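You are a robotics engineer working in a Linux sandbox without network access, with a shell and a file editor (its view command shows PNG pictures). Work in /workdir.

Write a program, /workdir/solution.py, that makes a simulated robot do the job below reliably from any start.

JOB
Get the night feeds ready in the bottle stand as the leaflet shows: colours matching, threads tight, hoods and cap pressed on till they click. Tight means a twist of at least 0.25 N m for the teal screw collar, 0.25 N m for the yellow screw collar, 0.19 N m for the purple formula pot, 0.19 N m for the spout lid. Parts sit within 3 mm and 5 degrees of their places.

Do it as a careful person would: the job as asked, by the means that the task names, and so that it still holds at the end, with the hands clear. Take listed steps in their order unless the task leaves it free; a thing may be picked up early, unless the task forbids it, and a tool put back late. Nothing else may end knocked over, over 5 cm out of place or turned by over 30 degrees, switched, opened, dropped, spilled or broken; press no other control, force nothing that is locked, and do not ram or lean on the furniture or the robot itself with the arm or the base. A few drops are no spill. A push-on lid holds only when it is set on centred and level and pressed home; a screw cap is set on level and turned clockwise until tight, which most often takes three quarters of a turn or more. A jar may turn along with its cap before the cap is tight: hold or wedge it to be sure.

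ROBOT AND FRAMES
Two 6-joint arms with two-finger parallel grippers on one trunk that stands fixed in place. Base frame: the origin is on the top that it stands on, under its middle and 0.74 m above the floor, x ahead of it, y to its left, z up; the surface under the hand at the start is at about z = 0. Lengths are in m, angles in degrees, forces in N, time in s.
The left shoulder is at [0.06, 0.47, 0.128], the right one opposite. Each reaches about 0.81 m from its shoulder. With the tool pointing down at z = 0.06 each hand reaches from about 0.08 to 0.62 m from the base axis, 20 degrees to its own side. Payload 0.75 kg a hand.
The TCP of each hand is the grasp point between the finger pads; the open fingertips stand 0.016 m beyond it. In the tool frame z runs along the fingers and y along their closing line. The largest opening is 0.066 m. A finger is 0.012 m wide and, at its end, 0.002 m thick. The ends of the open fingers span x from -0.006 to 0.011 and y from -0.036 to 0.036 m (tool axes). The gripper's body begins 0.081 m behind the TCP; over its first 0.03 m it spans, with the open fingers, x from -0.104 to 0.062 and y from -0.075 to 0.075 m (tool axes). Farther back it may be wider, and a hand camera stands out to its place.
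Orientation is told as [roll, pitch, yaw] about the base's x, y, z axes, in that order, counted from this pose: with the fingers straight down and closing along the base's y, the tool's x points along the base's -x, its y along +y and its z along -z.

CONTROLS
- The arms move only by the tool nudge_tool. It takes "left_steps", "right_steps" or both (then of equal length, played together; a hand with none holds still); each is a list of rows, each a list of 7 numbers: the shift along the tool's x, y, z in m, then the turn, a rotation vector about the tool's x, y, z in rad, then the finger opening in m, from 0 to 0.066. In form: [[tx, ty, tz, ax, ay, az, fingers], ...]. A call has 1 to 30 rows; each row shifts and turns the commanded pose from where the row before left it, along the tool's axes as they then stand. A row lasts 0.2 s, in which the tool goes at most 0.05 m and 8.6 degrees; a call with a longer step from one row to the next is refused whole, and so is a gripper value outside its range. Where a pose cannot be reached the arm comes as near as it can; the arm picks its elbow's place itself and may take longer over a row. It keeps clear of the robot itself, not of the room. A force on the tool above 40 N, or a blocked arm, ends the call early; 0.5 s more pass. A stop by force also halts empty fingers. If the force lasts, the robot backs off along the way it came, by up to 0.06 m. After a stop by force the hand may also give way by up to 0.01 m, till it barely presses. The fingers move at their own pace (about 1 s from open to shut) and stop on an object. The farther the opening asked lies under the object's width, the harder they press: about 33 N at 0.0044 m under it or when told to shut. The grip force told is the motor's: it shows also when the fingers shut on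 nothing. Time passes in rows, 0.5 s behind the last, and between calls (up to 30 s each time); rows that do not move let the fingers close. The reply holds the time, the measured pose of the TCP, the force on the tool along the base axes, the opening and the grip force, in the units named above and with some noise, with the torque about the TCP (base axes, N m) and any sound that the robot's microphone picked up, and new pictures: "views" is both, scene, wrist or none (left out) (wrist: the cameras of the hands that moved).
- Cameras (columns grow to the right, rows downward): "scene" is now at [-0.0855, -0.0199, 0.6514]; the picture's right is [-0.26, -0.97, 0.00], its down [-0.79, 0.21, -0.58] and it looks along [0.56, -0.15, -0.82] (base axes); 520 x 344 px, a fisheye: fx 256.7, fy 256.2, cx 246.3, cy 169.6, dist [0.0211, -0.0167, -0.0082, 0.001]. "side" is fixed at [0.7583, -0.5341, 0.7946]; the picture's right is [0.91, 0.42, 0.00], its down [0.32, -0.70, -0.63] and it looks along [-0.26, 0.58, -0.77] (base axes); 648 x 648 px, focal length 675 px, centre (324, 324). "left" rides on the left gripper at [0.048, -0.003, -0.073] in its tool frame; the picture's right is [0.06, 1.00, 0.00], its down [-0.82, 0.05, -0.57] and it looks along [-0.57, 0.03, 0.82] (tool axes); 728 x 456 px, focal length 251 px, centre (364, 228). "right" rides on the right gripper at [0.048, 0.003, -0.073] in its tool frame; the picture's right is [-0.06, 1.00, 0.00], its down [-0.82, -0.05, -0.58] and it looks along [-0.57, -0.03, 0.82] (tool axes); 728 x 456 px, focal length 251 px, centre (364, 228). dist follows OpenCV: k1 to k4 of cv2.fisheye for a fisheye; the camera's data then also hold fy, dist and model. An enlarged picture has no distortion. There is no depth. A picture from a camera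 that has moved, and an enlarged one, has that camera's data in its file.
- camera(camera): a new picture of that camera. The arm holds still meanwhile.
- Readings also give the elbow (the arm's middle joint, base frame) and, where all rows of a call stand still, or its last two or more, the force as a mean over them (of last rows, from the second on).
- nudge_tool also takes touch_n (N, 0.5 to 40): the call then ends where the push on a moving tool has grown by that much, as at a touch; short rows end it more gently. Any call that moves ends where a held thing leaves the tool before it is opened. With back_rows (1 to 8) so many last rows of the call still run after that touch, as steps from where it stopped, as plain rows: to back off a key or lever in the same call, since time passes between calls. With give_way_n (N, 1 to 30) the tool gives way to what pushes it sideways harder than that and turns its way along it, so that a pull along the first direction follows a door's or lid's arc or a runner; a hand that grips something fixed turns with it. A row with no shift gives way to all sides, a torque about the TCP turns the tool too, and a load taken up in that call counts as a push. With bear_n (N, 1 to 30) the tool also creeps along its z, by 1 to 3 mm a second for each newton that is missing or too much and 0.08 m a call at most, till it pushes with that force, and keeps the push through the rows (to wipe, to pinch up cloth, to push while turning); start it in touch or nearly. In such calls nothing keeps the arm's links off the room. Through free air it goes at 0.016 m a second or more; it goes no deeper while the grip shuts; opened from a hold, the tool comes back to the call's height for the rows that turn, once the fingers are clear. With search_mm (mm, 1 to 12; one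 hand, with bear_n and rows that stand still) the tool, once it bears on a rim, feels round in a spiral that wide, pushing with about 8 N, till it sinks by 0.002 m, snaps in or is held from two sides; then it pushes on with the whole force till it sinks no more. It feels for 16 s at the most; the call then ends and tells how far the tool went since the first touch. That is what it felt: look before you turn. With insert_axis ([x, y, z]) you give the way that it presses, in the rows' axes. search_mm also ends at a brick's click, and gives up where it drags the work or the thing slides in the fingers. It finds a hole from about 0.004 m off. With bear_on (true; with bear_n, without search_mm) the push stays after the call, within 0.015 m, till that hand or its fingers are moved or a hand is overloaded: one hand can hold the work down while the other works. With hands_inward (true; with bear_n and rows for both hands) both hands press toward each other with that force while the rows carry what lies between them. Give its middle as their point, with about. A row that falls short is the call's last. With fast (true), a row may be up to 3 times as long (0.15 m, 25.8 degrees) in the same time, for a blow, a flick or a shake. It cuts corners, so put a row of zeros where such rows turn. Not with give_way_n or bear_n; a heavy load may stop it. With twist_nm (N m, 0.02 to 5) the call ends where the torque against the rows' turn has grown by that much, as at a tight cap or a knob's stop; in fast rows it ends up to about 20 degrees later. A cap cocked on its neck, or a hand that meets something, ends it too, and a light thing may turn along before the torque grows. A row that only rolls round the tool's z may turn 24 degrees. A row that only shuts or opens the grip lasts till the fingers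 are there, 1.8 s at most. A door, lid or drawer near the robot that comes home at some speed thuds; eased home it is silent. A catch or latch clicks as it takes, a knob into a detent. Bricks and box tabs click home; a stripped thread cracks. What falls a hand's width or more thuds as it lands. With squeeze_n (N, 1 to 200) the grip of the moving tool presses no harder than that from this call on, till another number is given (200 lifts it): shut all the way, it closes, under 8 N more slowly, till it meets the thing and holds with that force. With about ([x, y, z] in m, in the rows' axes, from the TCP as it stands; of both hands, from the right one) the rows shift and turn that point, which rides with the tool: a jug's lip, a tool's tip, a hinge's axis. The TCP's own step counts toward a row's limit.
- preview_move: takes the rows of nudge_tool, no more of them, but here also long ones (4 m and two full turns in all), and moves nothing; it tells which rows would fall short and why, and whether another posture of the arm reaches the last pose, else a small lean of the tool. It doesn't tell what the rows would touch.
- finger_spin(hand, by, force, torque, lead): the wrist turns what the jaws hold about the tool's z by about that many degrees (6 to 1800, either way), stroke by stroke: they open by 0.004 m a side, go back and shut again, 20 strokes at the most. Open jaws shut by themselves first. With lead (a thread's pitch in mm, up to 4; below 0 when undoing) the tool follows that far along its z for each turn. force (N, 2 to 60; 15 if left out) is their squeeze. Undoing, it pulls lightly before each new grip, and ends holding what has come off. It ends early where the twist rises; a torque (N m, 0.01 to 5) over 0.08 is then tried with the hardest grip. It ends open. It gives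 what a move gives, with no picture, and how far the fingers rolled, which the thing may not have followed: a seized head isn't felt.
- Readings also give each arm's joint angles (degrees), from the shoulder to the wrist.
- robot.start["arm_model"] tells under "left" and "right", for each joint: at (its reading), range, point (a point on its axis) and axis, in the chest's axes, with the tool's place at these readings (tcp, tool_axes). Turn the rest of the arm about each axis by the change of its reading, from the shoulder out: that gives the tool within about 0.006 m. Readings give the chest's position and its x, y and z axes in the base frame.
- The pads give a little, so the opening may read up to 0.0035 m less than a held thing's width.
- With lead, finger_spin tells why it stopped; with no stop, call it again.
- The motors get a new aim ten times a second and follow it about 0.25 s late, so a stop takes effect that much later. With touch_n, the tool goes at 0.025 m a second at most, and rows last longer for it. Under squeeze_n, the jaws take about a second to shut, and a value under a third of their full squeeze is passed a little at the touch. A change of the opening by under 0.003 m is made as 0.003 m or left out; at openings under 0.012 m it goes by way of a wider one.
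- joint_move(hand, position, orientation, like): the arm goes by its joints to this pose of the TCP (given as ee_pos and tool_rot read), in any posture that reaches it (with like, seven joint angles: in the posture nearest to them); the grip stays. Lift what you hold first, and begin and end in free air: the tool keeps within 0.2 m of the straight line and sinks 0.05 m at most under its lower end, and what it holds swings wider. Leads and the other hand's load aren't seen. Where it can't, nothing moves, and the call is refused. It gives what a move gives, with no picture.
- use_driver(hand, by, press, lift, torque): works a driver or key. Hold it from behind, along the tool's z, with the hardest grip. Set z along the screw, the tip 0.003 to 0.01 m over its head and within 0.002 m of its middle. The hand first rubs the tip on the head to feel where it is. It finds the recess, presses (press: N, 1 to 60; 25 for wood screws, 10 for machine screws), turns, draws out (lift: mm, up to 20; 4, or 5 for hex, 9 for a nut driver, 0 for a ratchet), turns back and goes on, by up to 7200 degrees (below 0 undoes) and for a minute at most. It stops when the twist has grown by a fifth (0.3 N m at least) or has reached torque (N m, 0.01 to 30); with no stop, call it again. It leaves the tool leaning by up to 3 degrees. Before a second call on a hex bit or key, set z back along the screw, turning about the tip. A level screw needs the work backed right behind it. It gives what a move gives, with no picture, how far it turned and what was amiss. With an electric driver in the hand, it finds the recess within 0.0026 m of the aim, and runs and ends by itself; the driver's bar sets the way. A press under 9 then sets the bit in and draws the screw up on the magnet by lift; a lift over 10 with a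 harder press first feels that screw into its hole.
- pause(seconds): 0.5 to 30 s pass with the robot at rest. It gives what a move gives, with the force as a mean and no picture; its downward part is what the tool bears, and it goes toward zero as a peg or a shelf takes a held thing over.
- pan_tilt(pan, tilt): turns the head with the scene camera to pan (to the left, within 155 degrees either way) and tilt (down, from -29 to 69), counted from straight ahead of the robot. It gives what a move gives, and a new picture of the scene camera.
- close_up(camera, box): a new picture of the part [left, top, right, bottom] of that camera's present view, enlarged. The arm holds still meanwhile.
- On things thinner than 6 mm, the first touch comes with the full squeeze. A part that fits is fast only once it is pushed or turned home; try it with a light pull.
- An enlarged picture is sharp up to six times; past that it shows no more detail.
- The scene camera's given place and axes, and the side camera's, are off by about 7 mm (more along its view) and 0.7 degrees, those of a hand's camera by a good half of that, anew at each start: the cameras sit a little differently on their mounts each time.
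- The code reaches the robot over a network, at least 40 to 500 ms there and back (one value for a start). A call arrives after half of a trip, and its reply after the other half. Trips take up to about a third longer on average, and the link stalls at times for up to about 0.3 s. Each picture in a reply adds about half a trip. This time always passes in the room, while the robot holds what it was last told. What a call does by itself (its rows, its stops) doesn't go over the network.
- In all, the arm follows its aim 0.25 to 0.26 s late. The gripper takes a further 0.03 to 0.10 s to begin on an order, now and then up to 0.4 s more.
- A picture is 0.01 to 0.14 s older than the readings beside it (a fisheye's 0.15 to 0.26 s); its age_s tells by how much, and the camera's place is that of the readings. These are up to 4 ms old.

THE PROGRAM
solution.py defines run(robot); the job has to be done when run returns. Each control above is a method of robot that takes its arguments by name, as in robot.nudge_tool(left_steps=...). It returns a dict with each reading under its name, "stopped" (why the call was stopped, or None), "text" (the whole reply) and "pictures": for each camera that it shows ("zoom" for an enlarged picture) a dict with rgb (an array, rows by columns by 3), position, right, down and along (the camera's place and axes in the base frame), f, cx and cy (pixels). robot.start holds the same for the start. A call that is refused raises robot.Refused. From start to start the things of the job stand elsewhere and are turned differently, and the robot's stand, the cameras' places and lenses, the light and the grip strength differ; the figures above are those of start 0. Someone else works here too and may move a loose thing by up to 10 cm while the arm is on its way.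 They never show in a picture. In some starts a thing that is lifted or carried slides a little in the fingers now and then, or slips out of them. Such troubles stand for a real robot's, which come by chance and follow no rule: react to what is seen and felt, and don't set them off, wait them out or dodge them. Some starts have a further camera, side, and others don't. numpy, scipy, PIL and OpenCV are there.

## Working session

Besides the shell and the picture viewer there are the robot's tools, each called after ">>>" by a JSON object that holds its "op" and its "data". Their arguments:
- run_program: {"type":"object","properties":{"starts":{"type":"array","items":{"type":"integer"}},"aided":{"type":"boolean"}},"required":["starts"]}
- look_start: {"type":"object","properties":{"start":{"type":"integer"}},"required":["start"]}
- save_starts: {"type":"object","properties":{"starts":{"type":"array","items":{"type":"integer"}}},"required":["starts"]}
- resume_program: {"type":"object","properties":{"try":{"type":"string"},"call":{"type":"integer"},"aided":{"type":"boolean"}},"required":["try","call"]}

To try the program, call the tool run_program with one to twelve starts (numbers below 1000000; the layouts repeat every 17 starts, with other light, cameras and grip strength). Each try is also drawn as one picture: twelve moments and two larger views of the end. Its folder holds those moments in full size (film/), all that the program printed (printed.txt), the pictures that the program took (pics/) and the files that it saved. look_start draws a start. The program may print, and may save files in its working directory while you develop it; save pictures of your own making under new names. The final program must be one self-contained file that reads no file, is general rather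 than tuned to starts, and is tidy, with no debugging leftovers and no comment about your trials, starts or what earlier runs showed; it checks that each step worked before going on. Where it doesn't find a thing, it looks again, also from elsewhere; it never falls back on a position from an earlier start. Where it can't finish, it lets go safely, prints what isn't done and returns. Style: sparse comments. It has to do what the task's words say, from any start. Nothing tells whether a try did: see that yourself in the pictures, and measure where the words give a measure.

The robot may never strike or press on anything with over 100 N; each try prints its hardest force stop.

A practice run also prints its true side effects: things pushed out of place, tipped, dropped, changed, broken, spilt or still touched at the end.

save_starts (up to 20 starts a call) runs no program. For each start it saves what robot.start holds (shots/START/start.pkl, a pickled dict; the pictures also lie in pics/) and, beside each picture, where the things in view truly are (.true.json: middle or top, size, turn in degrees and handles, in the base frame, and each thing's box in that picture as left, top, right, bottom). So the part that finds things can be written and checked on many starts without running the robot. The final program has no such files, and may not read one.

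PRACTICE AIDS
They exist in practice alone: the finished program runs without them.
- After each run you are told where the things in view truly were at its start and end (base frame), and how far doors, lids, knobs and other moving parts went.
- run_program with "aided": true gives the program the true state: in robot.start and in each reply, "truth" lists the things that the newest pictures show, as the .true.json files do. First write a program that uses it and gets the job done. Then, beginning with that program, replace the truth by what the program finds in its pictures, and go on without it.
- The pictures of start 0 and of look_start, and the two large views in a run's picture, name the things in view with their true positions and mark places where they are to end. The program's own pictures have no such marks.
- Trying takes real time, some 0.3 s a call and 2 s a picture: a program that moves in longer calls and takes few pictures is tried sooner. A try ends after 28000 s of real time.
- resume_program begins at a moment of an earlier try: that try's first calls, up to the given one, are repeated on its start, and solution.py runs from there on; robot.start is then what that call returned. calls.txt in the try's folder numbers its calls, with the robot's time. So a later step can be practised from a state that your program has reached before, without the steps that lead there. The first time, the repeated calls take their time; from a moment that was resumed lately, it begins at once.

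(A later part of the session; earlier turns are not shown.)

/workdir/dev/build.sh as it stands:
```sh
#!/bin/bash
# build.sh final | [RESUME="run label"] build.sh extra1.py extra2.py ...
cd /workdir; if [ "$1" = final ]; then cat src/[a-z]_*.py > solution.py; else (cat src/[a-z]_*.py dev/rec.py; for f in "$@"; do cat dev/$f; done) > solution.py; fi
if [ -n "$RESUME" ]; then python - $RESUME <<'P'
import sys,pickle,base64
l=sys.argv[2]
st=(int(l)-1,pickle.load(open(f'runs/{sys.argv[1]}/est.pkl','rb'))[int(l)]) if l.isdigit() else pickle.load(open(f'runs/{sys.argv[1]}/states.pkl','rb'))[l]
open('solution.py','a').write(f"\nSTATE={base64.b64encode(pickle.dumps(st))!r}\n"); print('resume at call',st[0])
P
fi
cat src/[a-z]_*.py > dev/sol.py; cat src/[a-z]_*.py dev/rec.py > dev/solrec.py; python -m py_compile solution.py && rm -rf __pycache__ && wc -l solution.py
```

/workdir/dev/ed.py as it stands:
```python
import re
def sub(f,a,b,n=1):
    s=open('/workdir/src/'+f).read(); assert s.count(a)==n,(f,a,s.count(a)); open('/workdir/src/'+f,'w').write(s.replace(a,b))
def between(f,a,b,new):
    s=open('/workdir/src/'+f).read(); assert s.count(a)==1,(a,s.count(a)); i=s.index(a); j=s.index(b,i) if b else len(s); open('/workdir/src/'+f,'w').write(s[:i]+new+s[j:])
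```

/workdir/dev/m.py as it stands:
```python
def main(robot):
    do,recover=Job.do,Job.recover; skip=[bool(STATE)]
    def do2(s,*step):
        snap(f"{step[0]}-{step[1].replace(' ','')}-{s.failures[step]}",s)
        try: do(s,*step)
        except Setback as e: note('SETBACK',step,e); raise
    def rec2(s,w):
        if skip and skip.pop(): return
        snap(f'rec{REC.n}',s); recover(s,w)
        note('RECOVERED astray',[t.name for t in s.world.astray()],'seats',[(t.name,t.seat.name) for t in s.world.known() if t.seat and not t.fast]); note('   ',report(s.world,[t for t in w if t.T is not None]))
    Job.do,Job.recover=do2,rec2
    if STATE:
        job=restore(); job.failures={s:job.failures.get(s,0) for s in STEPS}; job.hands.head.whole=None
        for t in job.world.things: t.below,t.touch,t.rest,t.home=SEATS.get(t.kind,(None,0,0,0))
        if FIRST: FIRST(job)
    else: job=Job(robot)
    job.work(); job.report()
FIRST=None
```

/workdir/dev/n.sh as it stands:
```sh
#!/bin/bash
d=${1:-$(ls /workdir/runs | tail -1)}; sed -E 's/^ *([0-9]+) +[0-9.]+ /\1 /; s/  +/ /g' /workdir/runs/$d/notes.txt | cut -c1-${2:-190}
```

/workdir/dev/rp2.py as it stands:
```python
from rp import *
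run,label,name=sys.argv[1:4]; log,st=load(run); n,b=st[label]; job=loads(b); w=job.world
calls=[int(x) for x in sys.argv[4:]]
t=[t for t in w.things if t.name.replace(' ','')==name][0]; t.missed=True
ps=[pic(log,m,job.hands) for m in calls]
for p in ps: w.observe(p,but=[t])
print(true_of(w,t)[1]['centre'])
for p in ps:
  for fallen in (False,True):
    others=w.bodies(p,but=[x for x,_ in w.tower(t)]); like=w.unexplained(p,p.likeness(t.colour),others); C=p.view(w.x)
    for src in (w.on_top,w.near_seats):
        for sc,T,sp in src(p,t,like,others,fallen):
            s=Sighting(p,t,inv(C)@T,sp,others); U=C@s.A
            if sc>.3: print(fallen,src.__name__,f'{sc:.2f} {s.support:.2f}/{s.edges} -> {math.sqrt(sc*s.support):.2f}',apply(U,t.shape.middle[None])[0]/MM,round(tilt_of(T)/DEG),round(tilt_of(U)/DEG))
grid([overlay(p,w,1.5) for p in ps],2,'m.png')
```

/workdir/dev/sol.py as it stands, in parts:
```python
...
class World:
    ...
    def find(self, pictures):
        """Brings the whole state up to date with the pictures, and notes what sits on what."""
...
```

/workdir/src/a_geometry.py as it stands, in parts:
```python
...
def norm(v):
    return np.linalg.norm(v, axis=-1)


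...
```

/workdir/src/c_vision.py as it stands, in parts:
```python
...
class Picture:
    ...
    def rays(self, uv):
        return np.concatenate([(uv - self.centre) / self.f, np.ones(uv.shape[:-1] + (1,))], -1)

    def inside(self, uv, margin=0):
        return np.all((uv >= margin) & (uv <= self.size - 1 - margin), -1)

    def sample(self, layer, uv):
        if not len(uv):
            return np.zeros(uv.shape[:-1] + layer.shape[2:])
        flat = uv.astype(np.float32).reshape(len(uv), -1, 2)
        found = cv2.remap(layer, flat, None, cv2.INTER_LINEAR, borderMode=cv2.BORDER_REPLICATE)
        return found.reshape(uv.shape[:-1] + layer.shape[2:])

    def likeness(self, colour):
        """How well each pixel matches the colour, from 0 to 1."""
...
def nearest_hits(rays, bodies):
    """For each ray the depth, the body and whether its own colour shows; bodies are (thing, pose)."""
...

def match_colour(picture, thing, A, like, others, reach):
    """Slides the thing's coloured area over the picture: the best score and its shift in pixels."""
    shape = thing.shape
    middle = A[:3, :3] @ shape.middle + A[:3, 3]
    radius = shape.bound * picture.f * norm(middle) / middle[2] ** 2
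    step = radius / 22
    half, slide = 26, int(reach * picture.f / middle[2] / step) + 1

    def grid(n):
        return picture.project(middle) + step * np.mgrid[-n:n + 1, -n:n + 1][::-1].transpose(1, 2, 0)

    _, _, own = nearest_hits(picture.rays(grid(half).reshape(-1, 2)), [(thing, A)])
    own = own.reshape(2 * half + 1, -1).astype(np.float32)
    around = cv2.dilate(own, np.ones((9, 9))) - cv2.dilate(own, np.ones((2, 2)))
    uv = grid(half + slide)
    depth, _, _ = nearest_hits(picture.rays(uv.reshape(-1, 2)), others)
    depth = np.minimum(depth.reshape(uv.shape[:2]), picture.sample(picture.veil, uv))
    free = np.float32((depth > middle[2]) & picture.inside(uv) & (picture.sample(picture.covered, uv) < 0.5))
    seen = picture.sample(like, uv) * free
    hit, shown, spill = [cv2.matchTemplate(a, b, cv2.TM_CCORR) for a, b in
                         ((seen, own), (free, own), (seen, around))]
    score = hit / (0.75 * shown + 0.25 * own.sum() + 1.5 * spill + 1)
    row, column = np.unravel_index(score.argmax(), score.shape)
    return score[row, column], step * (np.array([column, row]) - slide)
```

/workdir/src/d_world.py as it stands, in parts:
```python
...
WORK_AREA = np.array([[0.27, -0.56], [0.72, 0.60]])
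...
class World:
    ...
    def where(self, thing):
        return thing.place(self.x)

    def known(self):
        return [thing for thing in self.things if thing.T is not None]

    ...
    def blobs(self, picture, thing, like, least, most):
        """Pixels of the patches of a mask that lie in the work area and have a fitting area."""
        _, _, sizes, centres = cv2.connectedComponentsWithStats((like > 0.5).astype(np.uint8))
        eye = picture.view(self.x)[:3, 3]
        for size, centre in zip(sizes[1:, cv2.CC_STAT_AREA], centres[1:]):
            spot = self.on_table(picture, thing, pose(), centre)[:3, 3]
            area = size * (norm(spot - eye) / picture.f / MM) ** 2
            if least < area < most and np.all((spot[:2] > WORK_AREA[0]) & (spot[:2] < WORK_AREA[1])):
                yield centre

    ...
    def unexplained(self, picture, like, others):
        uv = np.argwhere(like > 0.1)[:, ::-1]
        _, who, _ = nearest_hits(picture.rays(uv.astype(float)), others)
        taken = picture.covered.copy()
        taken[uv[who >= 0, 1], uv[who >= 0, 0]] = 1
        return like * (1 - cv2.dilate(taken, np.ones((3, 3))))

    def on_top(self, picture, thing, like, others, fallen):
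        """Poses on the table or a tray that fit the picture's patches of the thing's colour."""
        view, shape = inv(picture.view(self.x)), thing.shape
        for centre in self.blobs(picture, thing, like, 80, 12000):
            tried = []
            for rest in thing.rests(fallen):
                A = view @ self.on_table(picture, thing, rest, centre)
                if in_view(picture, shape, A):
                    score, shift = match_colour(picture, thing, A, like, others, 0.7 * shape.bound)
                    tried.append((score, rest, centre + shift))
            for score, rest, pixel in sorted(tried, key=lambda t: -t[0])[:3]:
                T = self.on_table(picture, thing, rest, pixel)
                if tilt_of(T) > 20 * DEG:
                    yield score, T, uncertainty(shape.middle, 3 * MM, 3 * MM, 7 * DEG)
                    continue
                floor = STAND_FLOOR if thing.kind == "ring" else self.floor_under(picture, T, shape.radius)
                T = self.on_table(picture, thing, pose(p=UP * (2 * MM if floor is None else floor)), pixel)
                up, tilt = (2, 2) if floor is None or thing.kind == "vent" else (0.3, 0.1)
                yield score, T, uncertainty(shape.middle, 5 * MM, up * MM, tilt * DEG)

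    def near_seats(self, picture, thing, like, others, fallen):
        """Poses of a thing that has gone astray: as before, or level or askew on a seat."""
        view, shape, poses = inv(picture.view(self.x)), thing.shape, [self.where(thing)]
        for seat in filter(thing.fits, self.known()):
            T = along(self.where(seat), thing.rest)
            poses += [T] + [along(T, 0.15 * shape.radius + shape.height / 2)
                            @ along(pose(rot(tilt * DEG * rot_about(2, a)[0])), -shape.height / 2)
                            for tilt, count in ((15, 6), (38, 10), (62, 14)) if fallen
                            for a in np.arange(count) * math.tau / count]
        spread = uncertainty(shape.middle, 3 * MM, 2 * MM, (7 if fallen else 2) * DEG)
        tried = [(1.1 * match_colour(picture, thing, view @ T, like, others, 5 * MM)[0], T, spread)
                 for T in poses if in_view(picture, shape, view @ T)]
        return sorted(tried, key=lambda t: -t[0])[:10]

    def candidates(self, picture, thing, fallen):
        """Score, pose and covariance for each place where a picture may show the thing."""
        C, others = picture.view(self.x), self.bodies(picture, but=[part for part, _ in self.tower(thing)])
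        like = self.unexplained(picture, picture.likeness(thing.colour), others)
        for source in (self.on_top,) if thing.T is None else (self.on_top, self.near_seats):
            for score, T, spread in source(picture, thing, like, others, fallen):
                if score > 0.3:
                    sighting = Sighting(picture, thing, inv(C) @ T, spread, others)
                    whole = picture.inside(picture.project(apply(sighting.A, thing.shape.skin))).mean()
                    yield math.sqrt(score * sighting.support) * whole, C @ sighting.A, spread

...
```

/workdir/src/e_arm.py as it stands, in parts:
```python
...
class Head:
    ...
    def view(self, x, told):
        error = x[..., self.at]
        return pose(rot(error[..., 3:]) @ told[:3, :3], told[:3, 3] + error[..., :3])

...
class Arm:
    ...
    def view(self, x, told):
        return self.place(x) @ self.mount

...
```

View /workdir/dev/m.png

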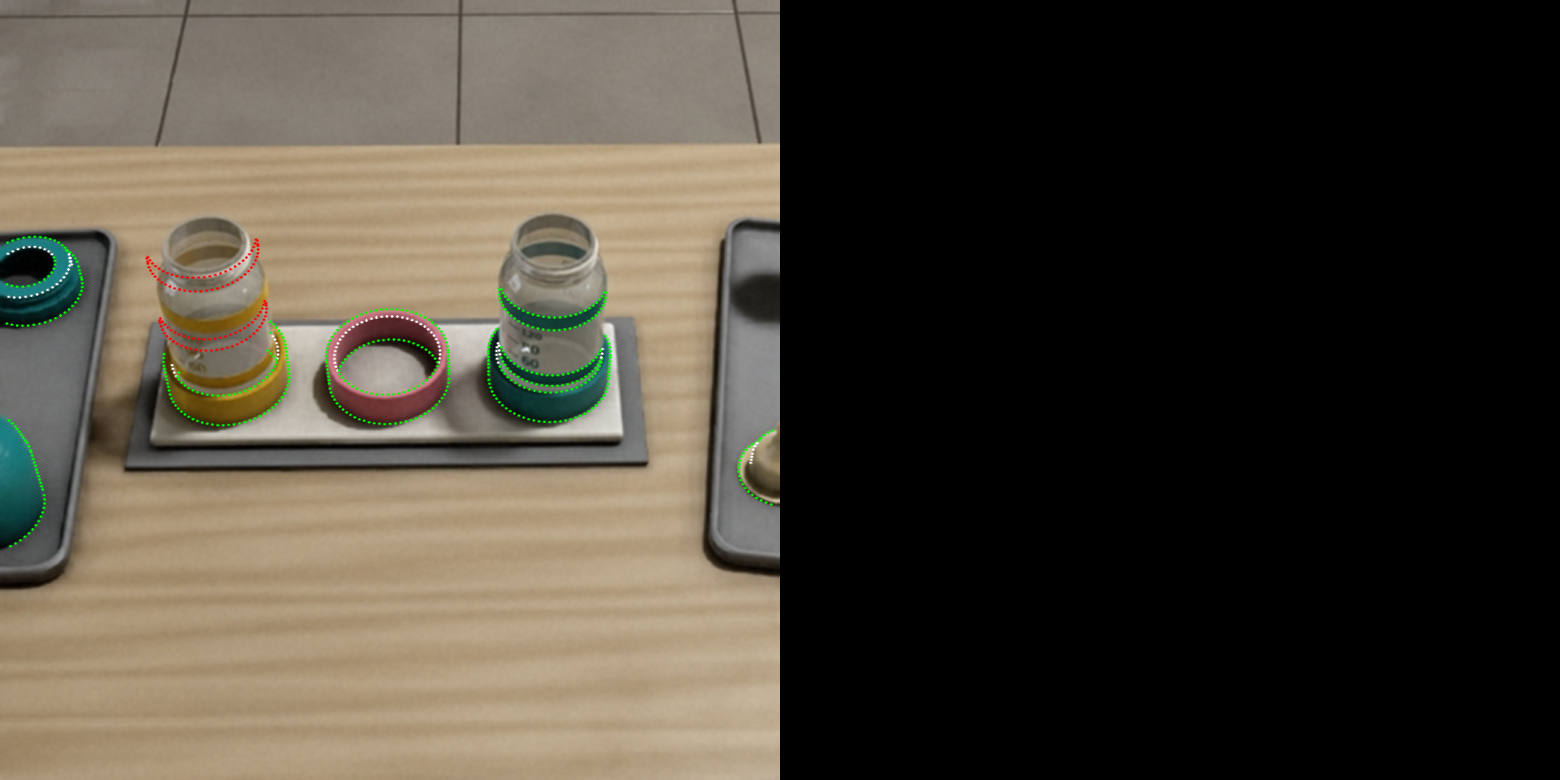

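```bash
cd /workdir/dev && python - <<'E'
from ed import *
sub('c_vision.py',"def match_colour(picture, thing, A, like, others, reach):","def match_colour(picture, thing, A, others, reach):")
between('c_vision.py',"    depth, _, _ = nearest_hits(picture.rays(uv.reshape","    hit, shown, spill","""    depth, who, theirs = [a.reshape(uv.shape[:2]) for a in nearest_hits(picture.rays(uv.reshape(-1, 2)), others)]
    alike = np.float32(theirs & np.array([other.colour == thing.colour for other, _ in others] + [False])[who])
    free = np.float32((np.minimum(depth, picture.sample(picture.veil, uv)) > middle[2]) & picture.inside(uv)
                      & (picture.sample(picture.covered, uv) + cv2.dilate(alike, np.ones((3, 3))) < 0.5))
    seen = picture.sample(picture.likeness(thing.colour), uv) * free
""")
sub('d_world.py',"def on_top(self, picture, thing, like, others, fallen):","def on_top(self, picture, thing, others, fallen):")
sub('d_world.py',"def near_seats(self, picture, thing, like, others, fallen):","def near_seats(self, picture, thing, others, fallen):")
sub('d_world.py',"        for centre in self.blobs(picture, thing, like, 80","        like = self.unexplained(picture, picture.likeness(thing.colour), others)\n        for centre in self.blobs(picture, thing, like, 80")
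sub('d_world.py',"A, like, others, 0.7","A, others, 0.7")
sub('d_world.py',"view @ T, like, others","view @ T, others")
sub('d_world.py',"        like = self.unexplained(picture, picture.likeness(thing.colour), others)\n        for source","        for source")
sub('d_world.py',"source(picture, thing, like, others, fallen)","source(picture, thing, others, fallen)")
E
sed -i 's/src(p,t,like,others,fallen)/src(p,t,others,fallen)/' rp2.py; cd ..; dev/build.sh m.py; cd dev; python rp2.py 025_start15 rec90 yellowbottle 95;python rp.py 025_start15 rec90;  python rp2.py 025_start0 pink-lid-1 whitelid 882
```

```text
2080 solution.py
[0.528, 0.143, 0.062]
False near_seats 0.75 0.85/110 -> 0.80 [521.6 138.0 62.3] 0 0
True near_seats 0.75 0.85/110 -> 0.80 [521.6 138.0 62.3] 0 0
True near_seats 0.48 0.84/110 -> 0.63 [519.7 137.5 64.3] 15 0
True near_seats 0.44 0.85/110 -> 0.61 [519.9 137.6 64.2] 15 0
True near_seats 0.44 0.84/110 -> 0.61 [520.4 137.7 63.6] 15 0
True near_seats 0.41 0.85/110 -> 0.59 [520.4 137.7 63.6] 15 0
True near_seats 0.39 0.84/110 -> 0.58 [520.2 137.7 63.9] 15 0
True near_seats 0.37 0.84/110 -> 0.56 [520.0 137.6 64.0] 15 0
[95, 96, 97] ['yellow bottle']
took 1.3 astray []
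bottle UNSEEN s0.81/31 t0.2 true[528, 143, 62] err[-7.3 -4.9 0.9] T0 y164 0.7980104880737613 yellow ring
[0.364, -0.197, 0.099]
False on_top 0.44 0.37/56 -> 0.40 [490.6 93.7 21.1] 0 1
False on_top 0.44 0.43/30 -> 0.44 [525.5 -27.7 20.7] 0 1
False on_top 0.34 0.52/52 -> 0.42 [478.9 -65.7 22.9] 0 0
True on_top 0.54 0.55/80 -> 0.54 [476.8 82.0 28.6] 120 131
True on_top 0.53 0.46/78 -> 0.50 [478.4 64.2 27.7] 120 123
True on_top 0.52 0.40/78 -> 0.46 [474.4 82.0 25.7] 120 121
True on_top 0.55 0.51/53 -> 0.53 [515.4 -17.2 28.4] 120 122
True on_top 0.55 0.47/37 -> 0.51 [507.8 -26.5 26.8] 120 114
True on_top 0.54 0.46/46 -> 0.50 [504.8 -22.7 25.9] 120 115
True on_top 0.50 0.56/78 -> 0.53 [469.1 -73.8 26.9] 120 118
True on_top 0.50 0.61/78 -> 0.55 [471.0 -73.5 26.8] 120 131
True on_top 0.47 0.57/80 -> 0.52 [460.3 -94.5 26.0] 120 123
```

View /workdir/dev/m.png

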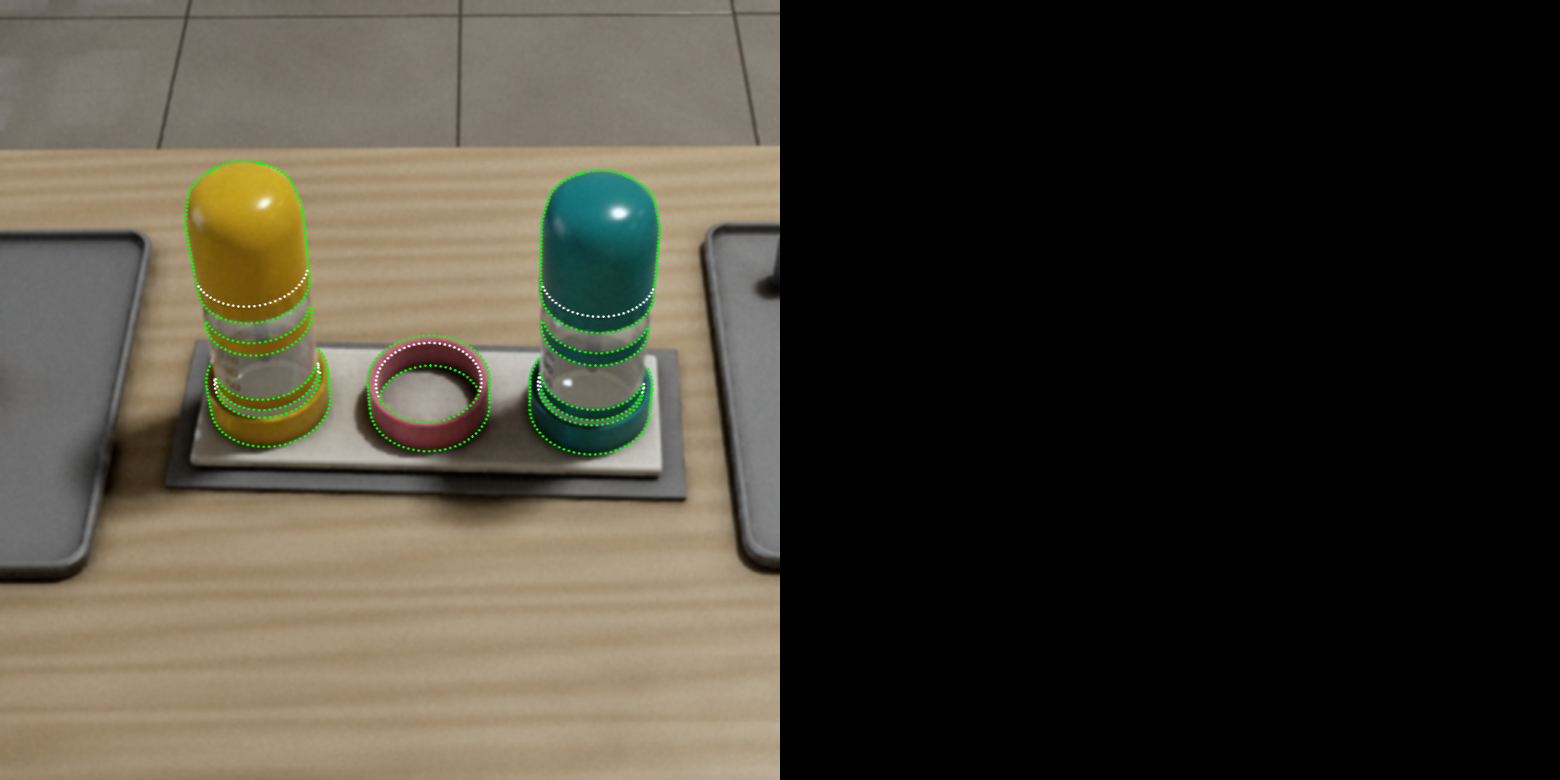

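```bash
cd /workdir/dev && python rp2.py 025_start0 pink-lid-1 whitelid 884 | sort -k6 -n -r | head -8; python - <<'E'
import cv2
im=cv2.imread('m.png'); print(im.shape); cv2.imwrite('m.png',im[:, :780])
E
```

```text
True near_seats 0.75 0.79/82 -> 0.77 [355.5 -202.7 102.8] 62 48
True near_seats 0.75 0.79/80 -> 0.77 [354.5 -202.3 103.9] 63 48
True near_seats 0.71 0.79/80 -> 0.75 [354.0 -202.0 104.7] 39 48
True near_seats 0.71 0.77/80 -> 0.74 [354.8 -202.5 103.7] 37 48
True near_seats 0.71 0.72/79 -> 0.71 [355.2 -201.3 101.7] 64 55
True near_seats 0.79 0.47/79 -> 0.61 [360.6 -195.0 101.7] 61 62
True near_seats 0.71 0.51/80 -> 0.61 [359.3 -202.0 103.2] 14 16
True on_top 0.54 0.68/57 -> 0.60 [469.8 -71.9 27.4] 120 136
(780, 1560, 3)
```

View /workdir/dev/m.png

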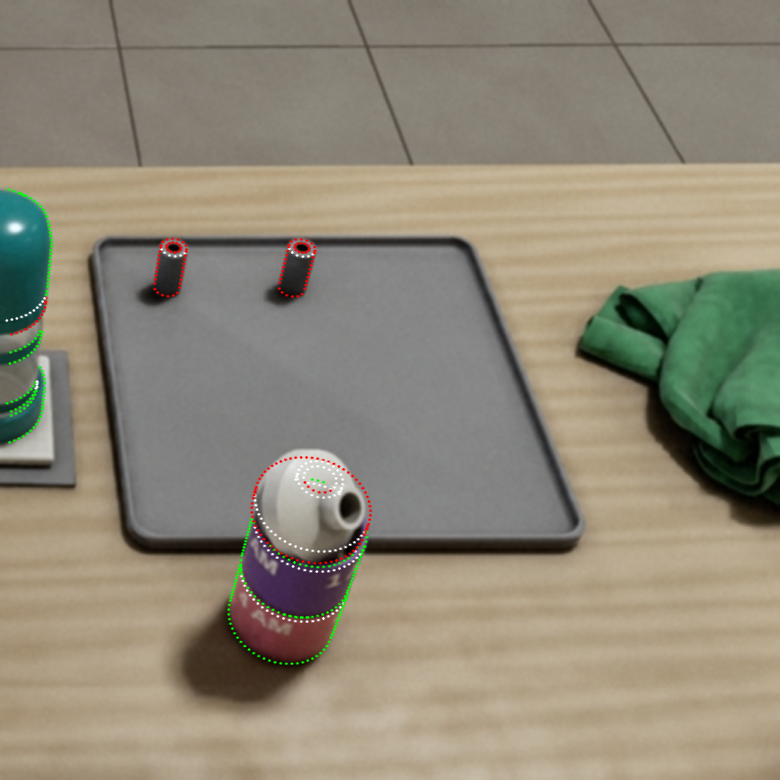

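```bash
cd /workdir/dev && python - <<'E'
from ed import *
sub('d_world.py',"""        eye = picture.view(self.x)[:3, 3]
""","""        eye = picture.view(self.x)[:3, 3]
        stand = [self.where(ring)[:3, 3] for ring in self.known() if ring.kind == "ring" != thing.kind]
""")
sub('d_world.py',"""            if least < area < most and np.all((spot[:2] > WORK_AREA[0]) & (spot[:2] < WORK_AREA[1])):
""","""            if (least < area < most and np.all((spot[:2] > WORK_AREA[0]) & (spot[:2] < WORK_AREA[1]))
                    and all(norm(spot - ring) > 0.065 for ring in stand)):
""")
sub('d_world.py',"that lie in the work area and have a fitting area.","that lie in the work area, off the stand, and have a fitting area.")
E
cd ..; dev/build.sh m.py; ls -ld --time-style=full-iso runs/02[45]*/ runs/025*/notes.txt runs/025*/film.png
cat > dev/sum.sh <<'E'
#!/bin/bash
# short digest of runs: sum.sh 026
for d in /workdir/runs/$1*; do echo "== $(basename $d)"; grep -h "SETBACK\|RECOVERED\|SITS\|TEXT\|PLAN\|SCREW\|Error" $d/notes.txt | sed -E 's/^ *([0-9]+) +[0-9.]+ +/\1 /; s/  +/ /g; s/ seats .*//; s/TEXT None \[.heard: (.*).\]/<\1>/; s/^([0-9]+) PLAN [a-z]+ ([a-z ]+) (l|r)[a-z]+ /\1:\2 \3/; s/^[0-9]+ SITS [a-z ]+/=/; s/^[0-9]+ SCREW [a-z ]+/SCREW /; s/[(]'"'"'(l|r)[a-z]+'"'"', /\1/g; s/\.0$//' | cut -c1-150 | paste -sd'|' ; done
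E
chmod +x dev/sum.sh; dev/sum.sh 025_start15 | cut -c1-600
```

```text
2082 solution.py
drwxr-xr-x 4 agent agent    4096 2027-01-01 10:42:22.160017583 +0000 runs/024_start0/
drwxr-xr-x 4 agent agent    4096 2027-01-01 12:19:25.376295970 +0000 runs/025_start0/
-rw-r--r-- 1 agent agent 1619417 1970-01-01 00:00:00.000000000 +0000 runs/025_start0/film.png
-rw-r--r-- 1 agent agent   97249 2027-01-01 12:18:26.090505920 +0000 runs/025_start0/notes.txt
drwxr-xr-x 4 agent agent    4096 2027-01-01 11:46:42.444202129 +0000 runs/025_start15/
-rw-r--r-- 1 agent agent 1582692 1970-01-01 00:00:00.000000000 +0000 runs/025_start15/film.png
-rw-r--r-- 1 agent agent   48739 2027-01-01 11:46:11.841454628 +0000 runs/025_start15/notes.txt
== 025_start15
20:bottle r35 w40 23|=[-0.2 -0.9 0.7] 0.3|42:bottle r30 w40 stop 20|62:bottle l35 w40 25|=[-0.8 0.4 -0.3] 0.5|82:bottle l35 w40 25|90 TEXT stopped in row 6 (left hand): the held thing left the tool; the commanded pose is now the measured one ['stopped in row 6 (left hand): the hel|90 SETBACK ('teal', 'vent') the left arm stopped in row 6 (left hand): the held thing left the tool|97 RECOVERED astray []|97:bottle l30 w54 23|99 SETBACK ('teal', 'vent') the yellow bottle is not where it was|104 RECOVERED astray []|104:bottle l30 w40 24|106 SETBACK ('teal', 'vent') the yellow bottle is not where it
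```

>>> {"op": "run_program", "data": {"starts": [1,2,3,4], "aided": true}}

```text
start 1: the program ran to its end; ended at 1562 s after 866 calls; force stops 0; side effects: none; picture: runs/026_start1/film.png
truly, at the start (base frame, m): bottle stand middle [0.508, 0.05, 0.018], turned 90.0 degrees; teal feeding bottle middle [0.45, -0.31, 0.054], turned 90.0 degrees; vent tube middle [0.606, -0.23, 0.045], turned 0.0 degrees; silicone teat middle [0.528, -0.23, 0.024], turned 0.0 degrees; yellow feeding bottle middle [0.373, -0.228, 0.05], turned -98.0 degrees; vent tube middle [0.579, -0.161, 0.017], turned -166.0 degrees; silicone teat middle [0.505, -0.149, 0.024], turned 64.0 degrees; pink formula pot middle [0.567, -0.31, 0.025], turned 90.0 degrees; teal screw collar middle [0.579, 0.247, 0.014], turned 0.0 degrees; teal bottle hood middle [0.423, 0.248, 0.031], turned 0.0 degrees; yellow screw collar middle [0.58, 0.327, 0.014], turned 0.0 degrees; yellow bottle hood middle [0.424, 0.328, 0.031], turned 0.0 degrees; purple formula pot middle [0.432, 0.408, 0.029], turned 90.0 degrees; spout lid middle [0.541, 0.407, 0.023], turned 90.0 degrees; spout cap middle [0.501, 0.288, 0.012], turned 0.0 degrees; night feed leaflet middle [0.188, -0.007, 0.133], turned 89.0 degrees
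truly, at the end (base frame, m): bottle stand middle [0.508, 0.05, 0.018], turned 90.0 degrees; teal feeding bottle middle [0.45, -0.31, 0.054], turned 90.0 degrees; vent tube middle [0.508, 0.136, 0.084], turned 45.0 degrees; silicone teat middle [0.528, -0.23, 0.024], turned 0.0 degrees; yellow feeding bottle middle [0.508, 0.136, 0.062], turned -67.0 degrees; vent tube middle [0.586, -0.16, 0.018], turned -165.0 degrees; silicone teat middle [0.508, 0.136, 0.134], turned 101.0 degrees; pink formula pot middle [0.508, 0.05, 0.033], turned 165.0 degrees; teal screw collar middle [0.579, 0.247, 0.014], turned 0.0 degrees; teal bottle hood middle [0.423, 0.248, 0.031], turned 0.0 degrees; yellow screw collar middle [0.508, 0.136, 0.109], turned -30.0 degrees; yellow bottle hood middle [0.508, 0.136, 0.138], turned 38.0 degrees; purple formula pot middle [0.508, 0.05, 0.071], turned 89.0 degrees; spout lid middle [0.508, 0.05, 0.107], turned 106.0 degrees; spout cap middle [0.508, 0.05, 0.124], turned -81.0 degrees; green toddler t-shirt middle [0.501, -0.52, 0.022], its own corners (two of the hem, then the upper outer ends) [[0.455, -0.464, 0.016], [0.487, -0.467, 0.001], [0.472, -0.523, 0.001], [0.604, -0.466, 0.001]], the middle of its top edge [0.516, -0.554, 0.004], 23% lying open
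The teal bottle cannot be gripped where it lies; looking again.
The teal bottle cannot be gripped where it lies; looking again.
The teal bottle cannot be gripped where it lies; looking again.
The teal bottle cannot be gripped where it lies; looking again.
The teal bottle cannot be gripped where it lies; looking again.
The fingers did not close on the yellow hood; looking again.
The right arm stopped in row 8 (right hand): the held thing left the tool; looking again.
Not done: vent for the teal bottle, teat for the teal bottle, collar for the teal bottle, ring for the teal bottle, hood for the teal bottle.

start 2: the program ran to its end; ended at 556 s after 301 calls; force stops 0; side effects: none; picture: runs/026_start2/film.png
truly, at the start (base frame, m): bottle stand middle [0.508, 0.05, 0.018], turned 90.0 degrees; teal feeding bottle middle [0.45, -0.31, 0.054], turned 90.0 degrees; vent tube middle [0.631, -0.182, 0.015], turned 79.0 degrees; silicone teat middle [0.528, -0.23, 0.024], turned 0.0 degrees; yellow feeding bottle middle [0.437, -0.204, 0.054], turned -104.0 degrees; vent tube middle [0.435, -0.122, 0.02], turned 72.0 degrees; silicone teat middle [0.528, -0.15, 0.024], turned 0.0 degrees; pink formula pot middle [0.567, -0.31, 0.025], turned 90.0 degrees; teal screw collar middle [0.606, 0.255, 0.014], turned 1.0 degrees; teal bottle hood middle [0.45, 0.251, 0.031], turned 1.0 degrees; yellow screw collar middle [0.604, 0.335, 0.014], turned 1.0 degrees; yellow bottle hood middle [0.448, 0.331, 0.031], turned 1.0 degrees; purple formula pot middle [0.454, 0.411, 0.029], turned 91.0 degrees; spout lid middle [0.563, 0.414, 0.023], turned 91.0 degrees; spout cap middle [0.527, 0.293, 0.012], turned 1.0 degrees; night feed leaflet middle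 [0.173, -0.006, 0.133], turned 91.0 degrees
truly, at the end (base frame, m): bottle stand middle [0.508, 0.05, 0.018], turned 90.0 degrees; teal feeding bottle middle [0.379, 0.124, 0.05], turned 103.0 degrees; vent tube middle [0.631, -0.182, 0.015], turned 79.0 degrees; silicone teat middle [0.528, -0.23, 0.024], turned 0.0 degrees; yellow feeding bottle middle [0.377, 0.003, 0.05], turned -74.0 degrees; vent tube middle [0.379, 0.124, 0.073], turned 158.0 degrees; silicone teat middle [0.379, 0.124, 0.122], turned 52.0 degrees; pink formula pot middle [0.567, -0.31, 0.025], turned 90.0 degrees; teal screw collar middle [0.379, 0.124, 0.103], turned -13.0 degrees; teal bottle hood middle [0.45, 0.251, 0.031], turned 1.0 degrees; yellow screw collar middle [0.604, 0.335, 0.014], turned 1.0 degrees; yellow bottle hood middle [0.448, 0.331, 0.031], turned 1.0 degrees; purple formula pot middle [0.454, 0.411, 0.029], turned 91.0 degrees; spout lid middle [0.563, 0.414, 0.023], turned 91.0 degrees; spout cap middle [0.527, 0.293, 0.012], turned 1.0 degrees; green toddler t-shirt middle [0.501, -0.52, 0.022], its own corners (two of the hem, then the upper outer ends) [[0.455, -0.464, 0.016], [0.487, -0.467, 0.001], [0.472, -0.523, 0.001], [0.604, -0.466, 0.001]], the middle of its top edge [0.516, -0.554, 0.004], 23% lying open
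The yellow bottle is not where it was; looking again.
The blue vent cannot be gripped where it lies; looking again.
The blue vent cannot be gripped where it lies; looking again.
The blue vent cannot be gripped where it lies; looking again.
The blue vent cannot be gripped where it lies; looking again.
The blue vent cannot be gripped where it lies; looking again.
There is no room to turn the teal collar; looking again.
There is no room to turn the teal collar; looking again.
There is no room to turn the teal collar; looking again.
There is no room to turn the teal collar; looking again.
There is no room to turn the teal collar; looking again.
The pink base pot cannot be gripped where it lies; looking again.
The pink base pot cannot be gripped where it lies; looking again.
The pink base pot cannot be gripped where it lies; looking again.
The pink base pot cannot be gripped where it lies; looking again.
The pink base pot cannot be gripped where it lies; looking again.
Not done: vent for the yellow bottle, teat for the yellow bottle, collar for the yellow bottle, ring for the yellow bottle, collar for the teal bottle, ring for the teal bottle, hood for the teal bottle, hood for the yellow bottle, top pot for the pink base pot, lid for the pink base pot, ring for the pink base pot, cap for the pink base pot.

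start 3: the program ran to its end; ended at 1953 s after 1209 calls; force stops 0; side effects: none; picture: runs/026_start3/film.png
truly, at the start (base frame, m): bottle stand middle [0.509, 0.051, 0.018], turned 92.0 degrees; teal feeding bottle middle [0.45, -0.31, 0.054], turned 90.0 degrees; vent tube middle [0.606, -0.23, 0.045], turned 0.0 degrees; silicone teat middle [0.528, -0.23, 0.024], turned 0.0 degrees; yellow feeding bottle middle [0.45, -0.23, 0.054], turned 130.0 degrees; vent tube middle [0.568, -0.164, 0.017], turned -169.0 degrees; silicone teat middle [0.435, -0.139, 0.024], turned 5.0 degrees; pink formula pot middle [0.567, -0.31, 0.025], turned 90.0 degrees; teal screw collar middle [0.606, 0.25, 0.014], turned 0.0 degrees; teal bottle hood middle [0.45, 0.25, 0.031], turned 0.0 degrees; yellow screw collar middle [0.606, 0.33, 0.014], turned 0.0 degrees; yellow bottle hood middle [0.45, 0.33, 0.031], turned 0.0 degrees; purple formula pot middle [0.458, 0.41, 0.029], turned 90.0 degrees; spout lid middle [0.567, 0.41, 0.023], turned 90.0 degrees; spout cap middle [0.528, 0.29, 0.012], turned 0.0 degrees; night feed leaflet middle [0.18, 0.047, 0.133], turned 84.0 degrees
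truly, at the end (base frame, m): bottle stand middle [0.508, 0.051, 0.018], turned 92.0 degrees; teal feeding bottle middle [0.511, -0.034, 0.062], turned 172.0 degrees; vent tube middle [0.511, -0.034, 0.084], turned 74.0 degrees; silicone teat middle [0.511, -0.034, 0.134], turned 108.0 degrees; yellow feeding bottle middle [0.506, 0.137, 0.062], turned -180.0 degrees; vent tube middle [0.506, 0.136, 0.084], turned -96.0 degrees; silicone teat middle [0.506, 0.136, 0.134], turned 39.0 degrees; pink formula pot middle [0.508, 0.052, 0.033], turned -175.0 degrees; teal screw collar middle [0.511, -0.034, 0.109], turned -24.0 degrees; teal bottle hood middle [0.511, -0.034, 0.138], turned -116.0 degrees; yellow screw collar middle [0.506, 0.137, 0.109], turned -36.0 degrees; yellow bottle hood middle [0.506, 0.137, 0.138], turned -60.0 degrees; purple formula pot middle [0.508, 0.052, 0.071], turned 104.0 degrees; spout lid middle [0.508, 0.052, 0.107], turned 87.0 degrees; spout cap middle [0.508, 0.052, 0.124], turned -64.0 degrees; green toddler t-shirt middle [0.501, -0.52, 0.022], its own corners (two of the hem, then the upper outer ends) [[0.455, -0.464, 0.016], [0.487, -0.467, 0.001], [0.472, -0.523, 0.001], [0.604, -0.466, 0.001]], the middle of its top edge [0.516, -0.554, 0.004], 23% lying open
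The teal bottle is not where it was; looking again.
The right arm stopped in row 6 (right hand): the held thing left the tool; looking again.
The right arm stopped in row 1 (right hand): the held thing left the tool; looking again.
The right arm stopped in row 7 (right hand): the held thing left the tool; looking again.
The night feeds are ready.

start 4: the program ran to its end; ended at 1789 s after 1152 calls; force stops 0; side effects: none; picture: runs/026_start4/film.png
truly, at the start (base frame, m): bottle stand middle [0.533, 0.042, 0.018], turned 87.0 degrees; teal feeding bottle middle [0.448, -0.352, 0.054], turned 102.0 degrees; vent tube middle [0.606, -0.237, 0.017], turned -6.0 degrees; silicone teat middle [0.508, -0.258, 0.024], turned 12.0 degrees; yellow feeding bottle middle [0.413, -0.203, 0.054], turned 170.0 degrees; vent tube middle [0.569, -0.164, 0.045], turned 12.0 degrees; silicone teat middle [0.508, -0.19, 0.024], turned 2.0 degrees; pink formula pot middle [0.562, -0.329, 0.025], turned 102.0 degrees; teal screw collar middle [0.606, 0.25, 0.014], turned 0.0 degrees; teal bottle hood middle [0.45, 0.25, 0.031], turned 0.0 degrees; yellow screw collar middle [0.606, 0.33, 0.014], turned 0.0 degrees; yellow bottle hood middle [0.45, 0.33, 0.031], turned 0.0 degrees; purple formula pot middle [0.458, 0.41, 0.029], turned 90.0 degrees; spout lid middle [0.567, 0.41, 0.023], turned 90.0 degrees; spout cap middle [0.528, 0.29, 0.012], turned 0.0 degrees; night feed leaflet middle [0.188, 0.053, 0.133], turned 87.0 degrees
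truly, at the end (base frame, m): bottle stand middle [0.533, 0.042, 0.018], turned 87.0 degrees; teal feeding bottle middle [0.529, -0.043, 0.062], turned 115.0 degrees; vent tube middle [0.539, 0.127, 0.084], turned 165.0 degrees; silicone teat middle [0.539, 0.127, 0.134], turned 39.0 degrees; yellow feeding bottle middle [0.539, 0.127, 0.062], turned -155.0 degrees; vent tube middle [0.529, -0.044, 0.084], turned -14.0 degrees; silicone teat middle [0.529, -0.044, 0.134], turned 7.0 degrees; pink formula pot middle [0.533, 0.041, 0.033], turned -151.0 degrees; teal screw collar middle [0.529, -0.043, 0.109], turned -62.0 degrees; teal bottle hood middle [0.529, -0.043, 0.138], turned -134.0 degrees; yellow screw collar middle [0.539, 0.127, 0.109], turned -44.0 degrees; yellow bottle hood middle [0.539, 0.127, 0.138], turned -53.0 degrees; purple formula pot middle [0.533, 0.041, 0.071], turned 40.0 degrees; spout lid middle [0.533, 0.041, 0.107], turned 56.0 degrees; spout cap middle [0.533, 0.041, 0.124], turned -29.0 degrees; green toddler t-shirt middle [0.501, -0.52, 0.022], its own corners (two of the hem, then the upper outer ends) [[0.455, -0.464, 0.016], [0.487, -0.467, 0.001], [0.472, -0.523, 0.001], [0.604, -0.466, 0.001]], the middle of its top edge [0.516, -0.554, 0.004], 23% lying open
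The night feeds are ready.
```

```bash
cd /workdir
dev/sum.sh 026_start[12] | cut -c1-2500; dev/n.sh 026_start1 700 | sed -n 1,4p
```

```text
== 026_start1
35 RECOVERED astray []|35:bottle l0 w40 -inf|35 SETBACK ('teal', 'start') the teal bottle cannot be gripped where it lies|38 RECOVERED astray []|38:bottle l0 w40 -inf|38 SETBACK ('teal', 'start') the teal bottle cannot be gripped where it lies|41 RECOVERED astray []|41:bottle l0 w40 -inf|41 SETBACK ('teal', 'start') the teal bottle cannot be gripped where it lies|44 RECOVERED astray []|44:bottle l0 w40 -inf|44 SETBACK ('teal', 'start') the teal bottle cannot be gripped where it lies|47 RECOVERED astray []|47:bottle l0 w40 -inf|47 SETBACK ('teal', 'start') the teal bottle cannot be gripped where it lies|50 RECOVERED astray []|50:bottle r30 w40 stop 20|73:bottle l35 w40 25|=[0.3 -0.4 0.0] 0.1|105:bottle l35 w40 25|126:vent r75 w23 15|126:vent l0 w23 -inf|126:vent r35 w23 24|126:vent l0 w23 -inf|126:vent r35 w23 24|=[-0.3 -0.0 31.7] 0.3|156:teat r30 w31 20|156:teat r30 w31 22|156:teat r30 w31 22|=[-0.3 0.8 69.9] 0.2|183:collar l25 w55 19|=[-0.2 0.3 94.2] 0.8|SCREW 33.0 [r80, 97), l35, 337)] 120|347:bottle l35 w55 24|=[0.9 -0.0 -0.0] 0.2|374:hood l25 w56 21|384 SETBACK ('yellow', 'hood') the fingers did not close on the yellow hood|391 RECOVERED astray []|391:hood l15 w56 22|=[0.1 0.1 12.0] 1.1|428 <snap>|431:base pot r35 w54 20|445 TEXT stopped in row 8 (right hand): the held thing left the tool; the commanded pose is now the measured one ['stopped in row 8 (right hand): the |445 SETBACK ('pink', 'bench') the right arm stopped in row 8 (right hand): the held thing left the tool|452 RECOVERED astray []|452:base pot r35 w54 22|482:top pot l20 w54 22|=[1.2 -1.3 38.3] 0.3|SCREW 27.0 [r60, 112), l35, 337)] 90|635:lid l25 w21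 24|=[-0.2 0.3 46.9] 0.6|SCREW 32.0 [r60, 105), l35, 330)] 90|789:base pot l40 w21 22|=[0.6 0.2 0.2] 0.3|822:cap l25 w28 20|=[-0.3 -0.7 29.2] 0.2|857 <snap>|866 RECOVERED astray []
== 026_start2
26 RECOVERED astray []|26:bottle r35 w40 24|=[1.0 0.2 0.2] 0|57:bottle r30 w40 stop 20|60 SETBACK ('yellow', 'start') the yellow bottle is not where it was|65 RECOVERED astray []|65:bottle r25 w40 stop 20|92:bottle l20 w40 24|=[0.0 -0.3 0.4] 0|117:bottle l35 w40 25|139:vent r60 w23 19|139:vent l0 w23 -inf|139:vent l0 w23 -inf|139:vent r60 w23 19|139:vent r60 w23 19|=[-1.0 -0.7 31.9] 0.3|166:vent l0 w23 -inf|166 SETBACK ('yellow', 'vent') the blue vent cannot be gripped where it lies|171 RECOVERED astray []|171:vent l0 w23 -inf|171 SETBACK ('yellow', 'vent') the blue vent cannot be gripped where it lies|174 RECOVERED astray []|174:vent l0 w23 -inf|174 SETBACK ('yellow', 'vent') the blue vent cannot be gripped where it lies|177 RECOVERED astray []|177:vent l0 w23 -inf|177 SETBACK ('yellow', 'vent') the blue vent cannot be gripped where it lies|180 RECOVERED astray []|180:vent l0 w23 -inf|180 SETBACK ('yellow', 'vent') the blue vent cannot be gripped where it lies|183 RECOVERED astray []|183:teat r30 w31 21|183:teat r35 w31 21|183:teat r30 w31 21|=[1.6 -1.5 69.9] 0.8|216:bottle l50 w54 20|243:collar l30 w55 19|=[0.5 -0.1 94.2] 0.6|SCREW -inf [] 0|266 SETBACK ('teal', 'collar') there is no room to turn the teal collar|271 RECOVERED astray []|SCREW -inf [] 0|271 SETBACK ('teal', 'collar') there is no room to turn the teal collar|274 RECOVERED astray []|SCREW -inf [] 0|274 SETBACK ('teal', 'collar') there is no room to turn the teal collar|277 RECOVERED astray []|SCREW -inf [] 0|277 SETBACK ('teal', 'collar') there is no room to turn the teal collar|280 RECOVERED astray []|SCREW -inf []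 0|280 SETBACK ('teal', 'collar') there is no room to turn the teal collar|283 RECOVERED astray []|283:base pot l0 w54 -inf|283 SETBACK ('pink', 'bench') the pink base pot cannot be gripped where it lies|286 RECOVERED astray []|286:base pot l0 w54 -inf|286 SETBACK ('pink', 'bench') the pink base pot cannot be gripped where it lies|289 RECOVERED astray []|289:base pot l0 w54 -inf|289 SETBACK ('pink', 'bench') the pink base pot cannot be gripped where it lies|292 RECOVERED astray []|292:base pot l0 w54 -inf|292 SETBACK ('pink', 'bench') the pink base pot cannot be gripped where it lies|295 RECOVERED astray []|295:base pot l0 w54 -inf|295 SETBACK ('pink', 'bench') the pink base pot cannot be gripped where it lies|298 RECOVERED astray []|301 RECOVERED astray []
0 SNAP rec0
35 RECOVERED astray [] seats []
35 ring s0.80/77 t0.1 [508.6 -33.8 21.8] | ring s0.66/88 t0.1 [508.0 50.9 22.1] | ring s0.85/37 t0.1 [507.4 136.0 22.3] | bottle s0.79/31 t179.4 true[450, -310, 54] err[1.5 1.8 -2.3] T0 y90 | bottle UNSEEN s0.00/0 t0.0 true[373, -228, 50] err[2.5 0.5 0.1] T0 y-98 | vent s0.82/31 t74.5 true[579, -161, 17] err[1.4 1.6 0.7] T75 y-166 | vent s0.86/24 t1.0 true[606, -230, 45] err[1.3 1.9 -0.9] T0 y0 | teat s0.85/36 t0.0 true[528, -230, 24] err[1.9 1.4 0.2] T0 y0 | teat s0.83/36 t0.0 true[505, -149, 24] err[1.3 1.3 0.2] T0 y64 | collar UNSEEN s0.86/48 t0.0 true[579, 247, 14] err[-1.8 1.2 -0.6] T0 y0 | collar UNSEEN s0.78/52 t0.0 true[580, 327, 14] err[-2.9 0.9 -0.5] T0 y0 | hood UNSEEN s0.60/42 t0
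35 SNAP teal-start-0
```

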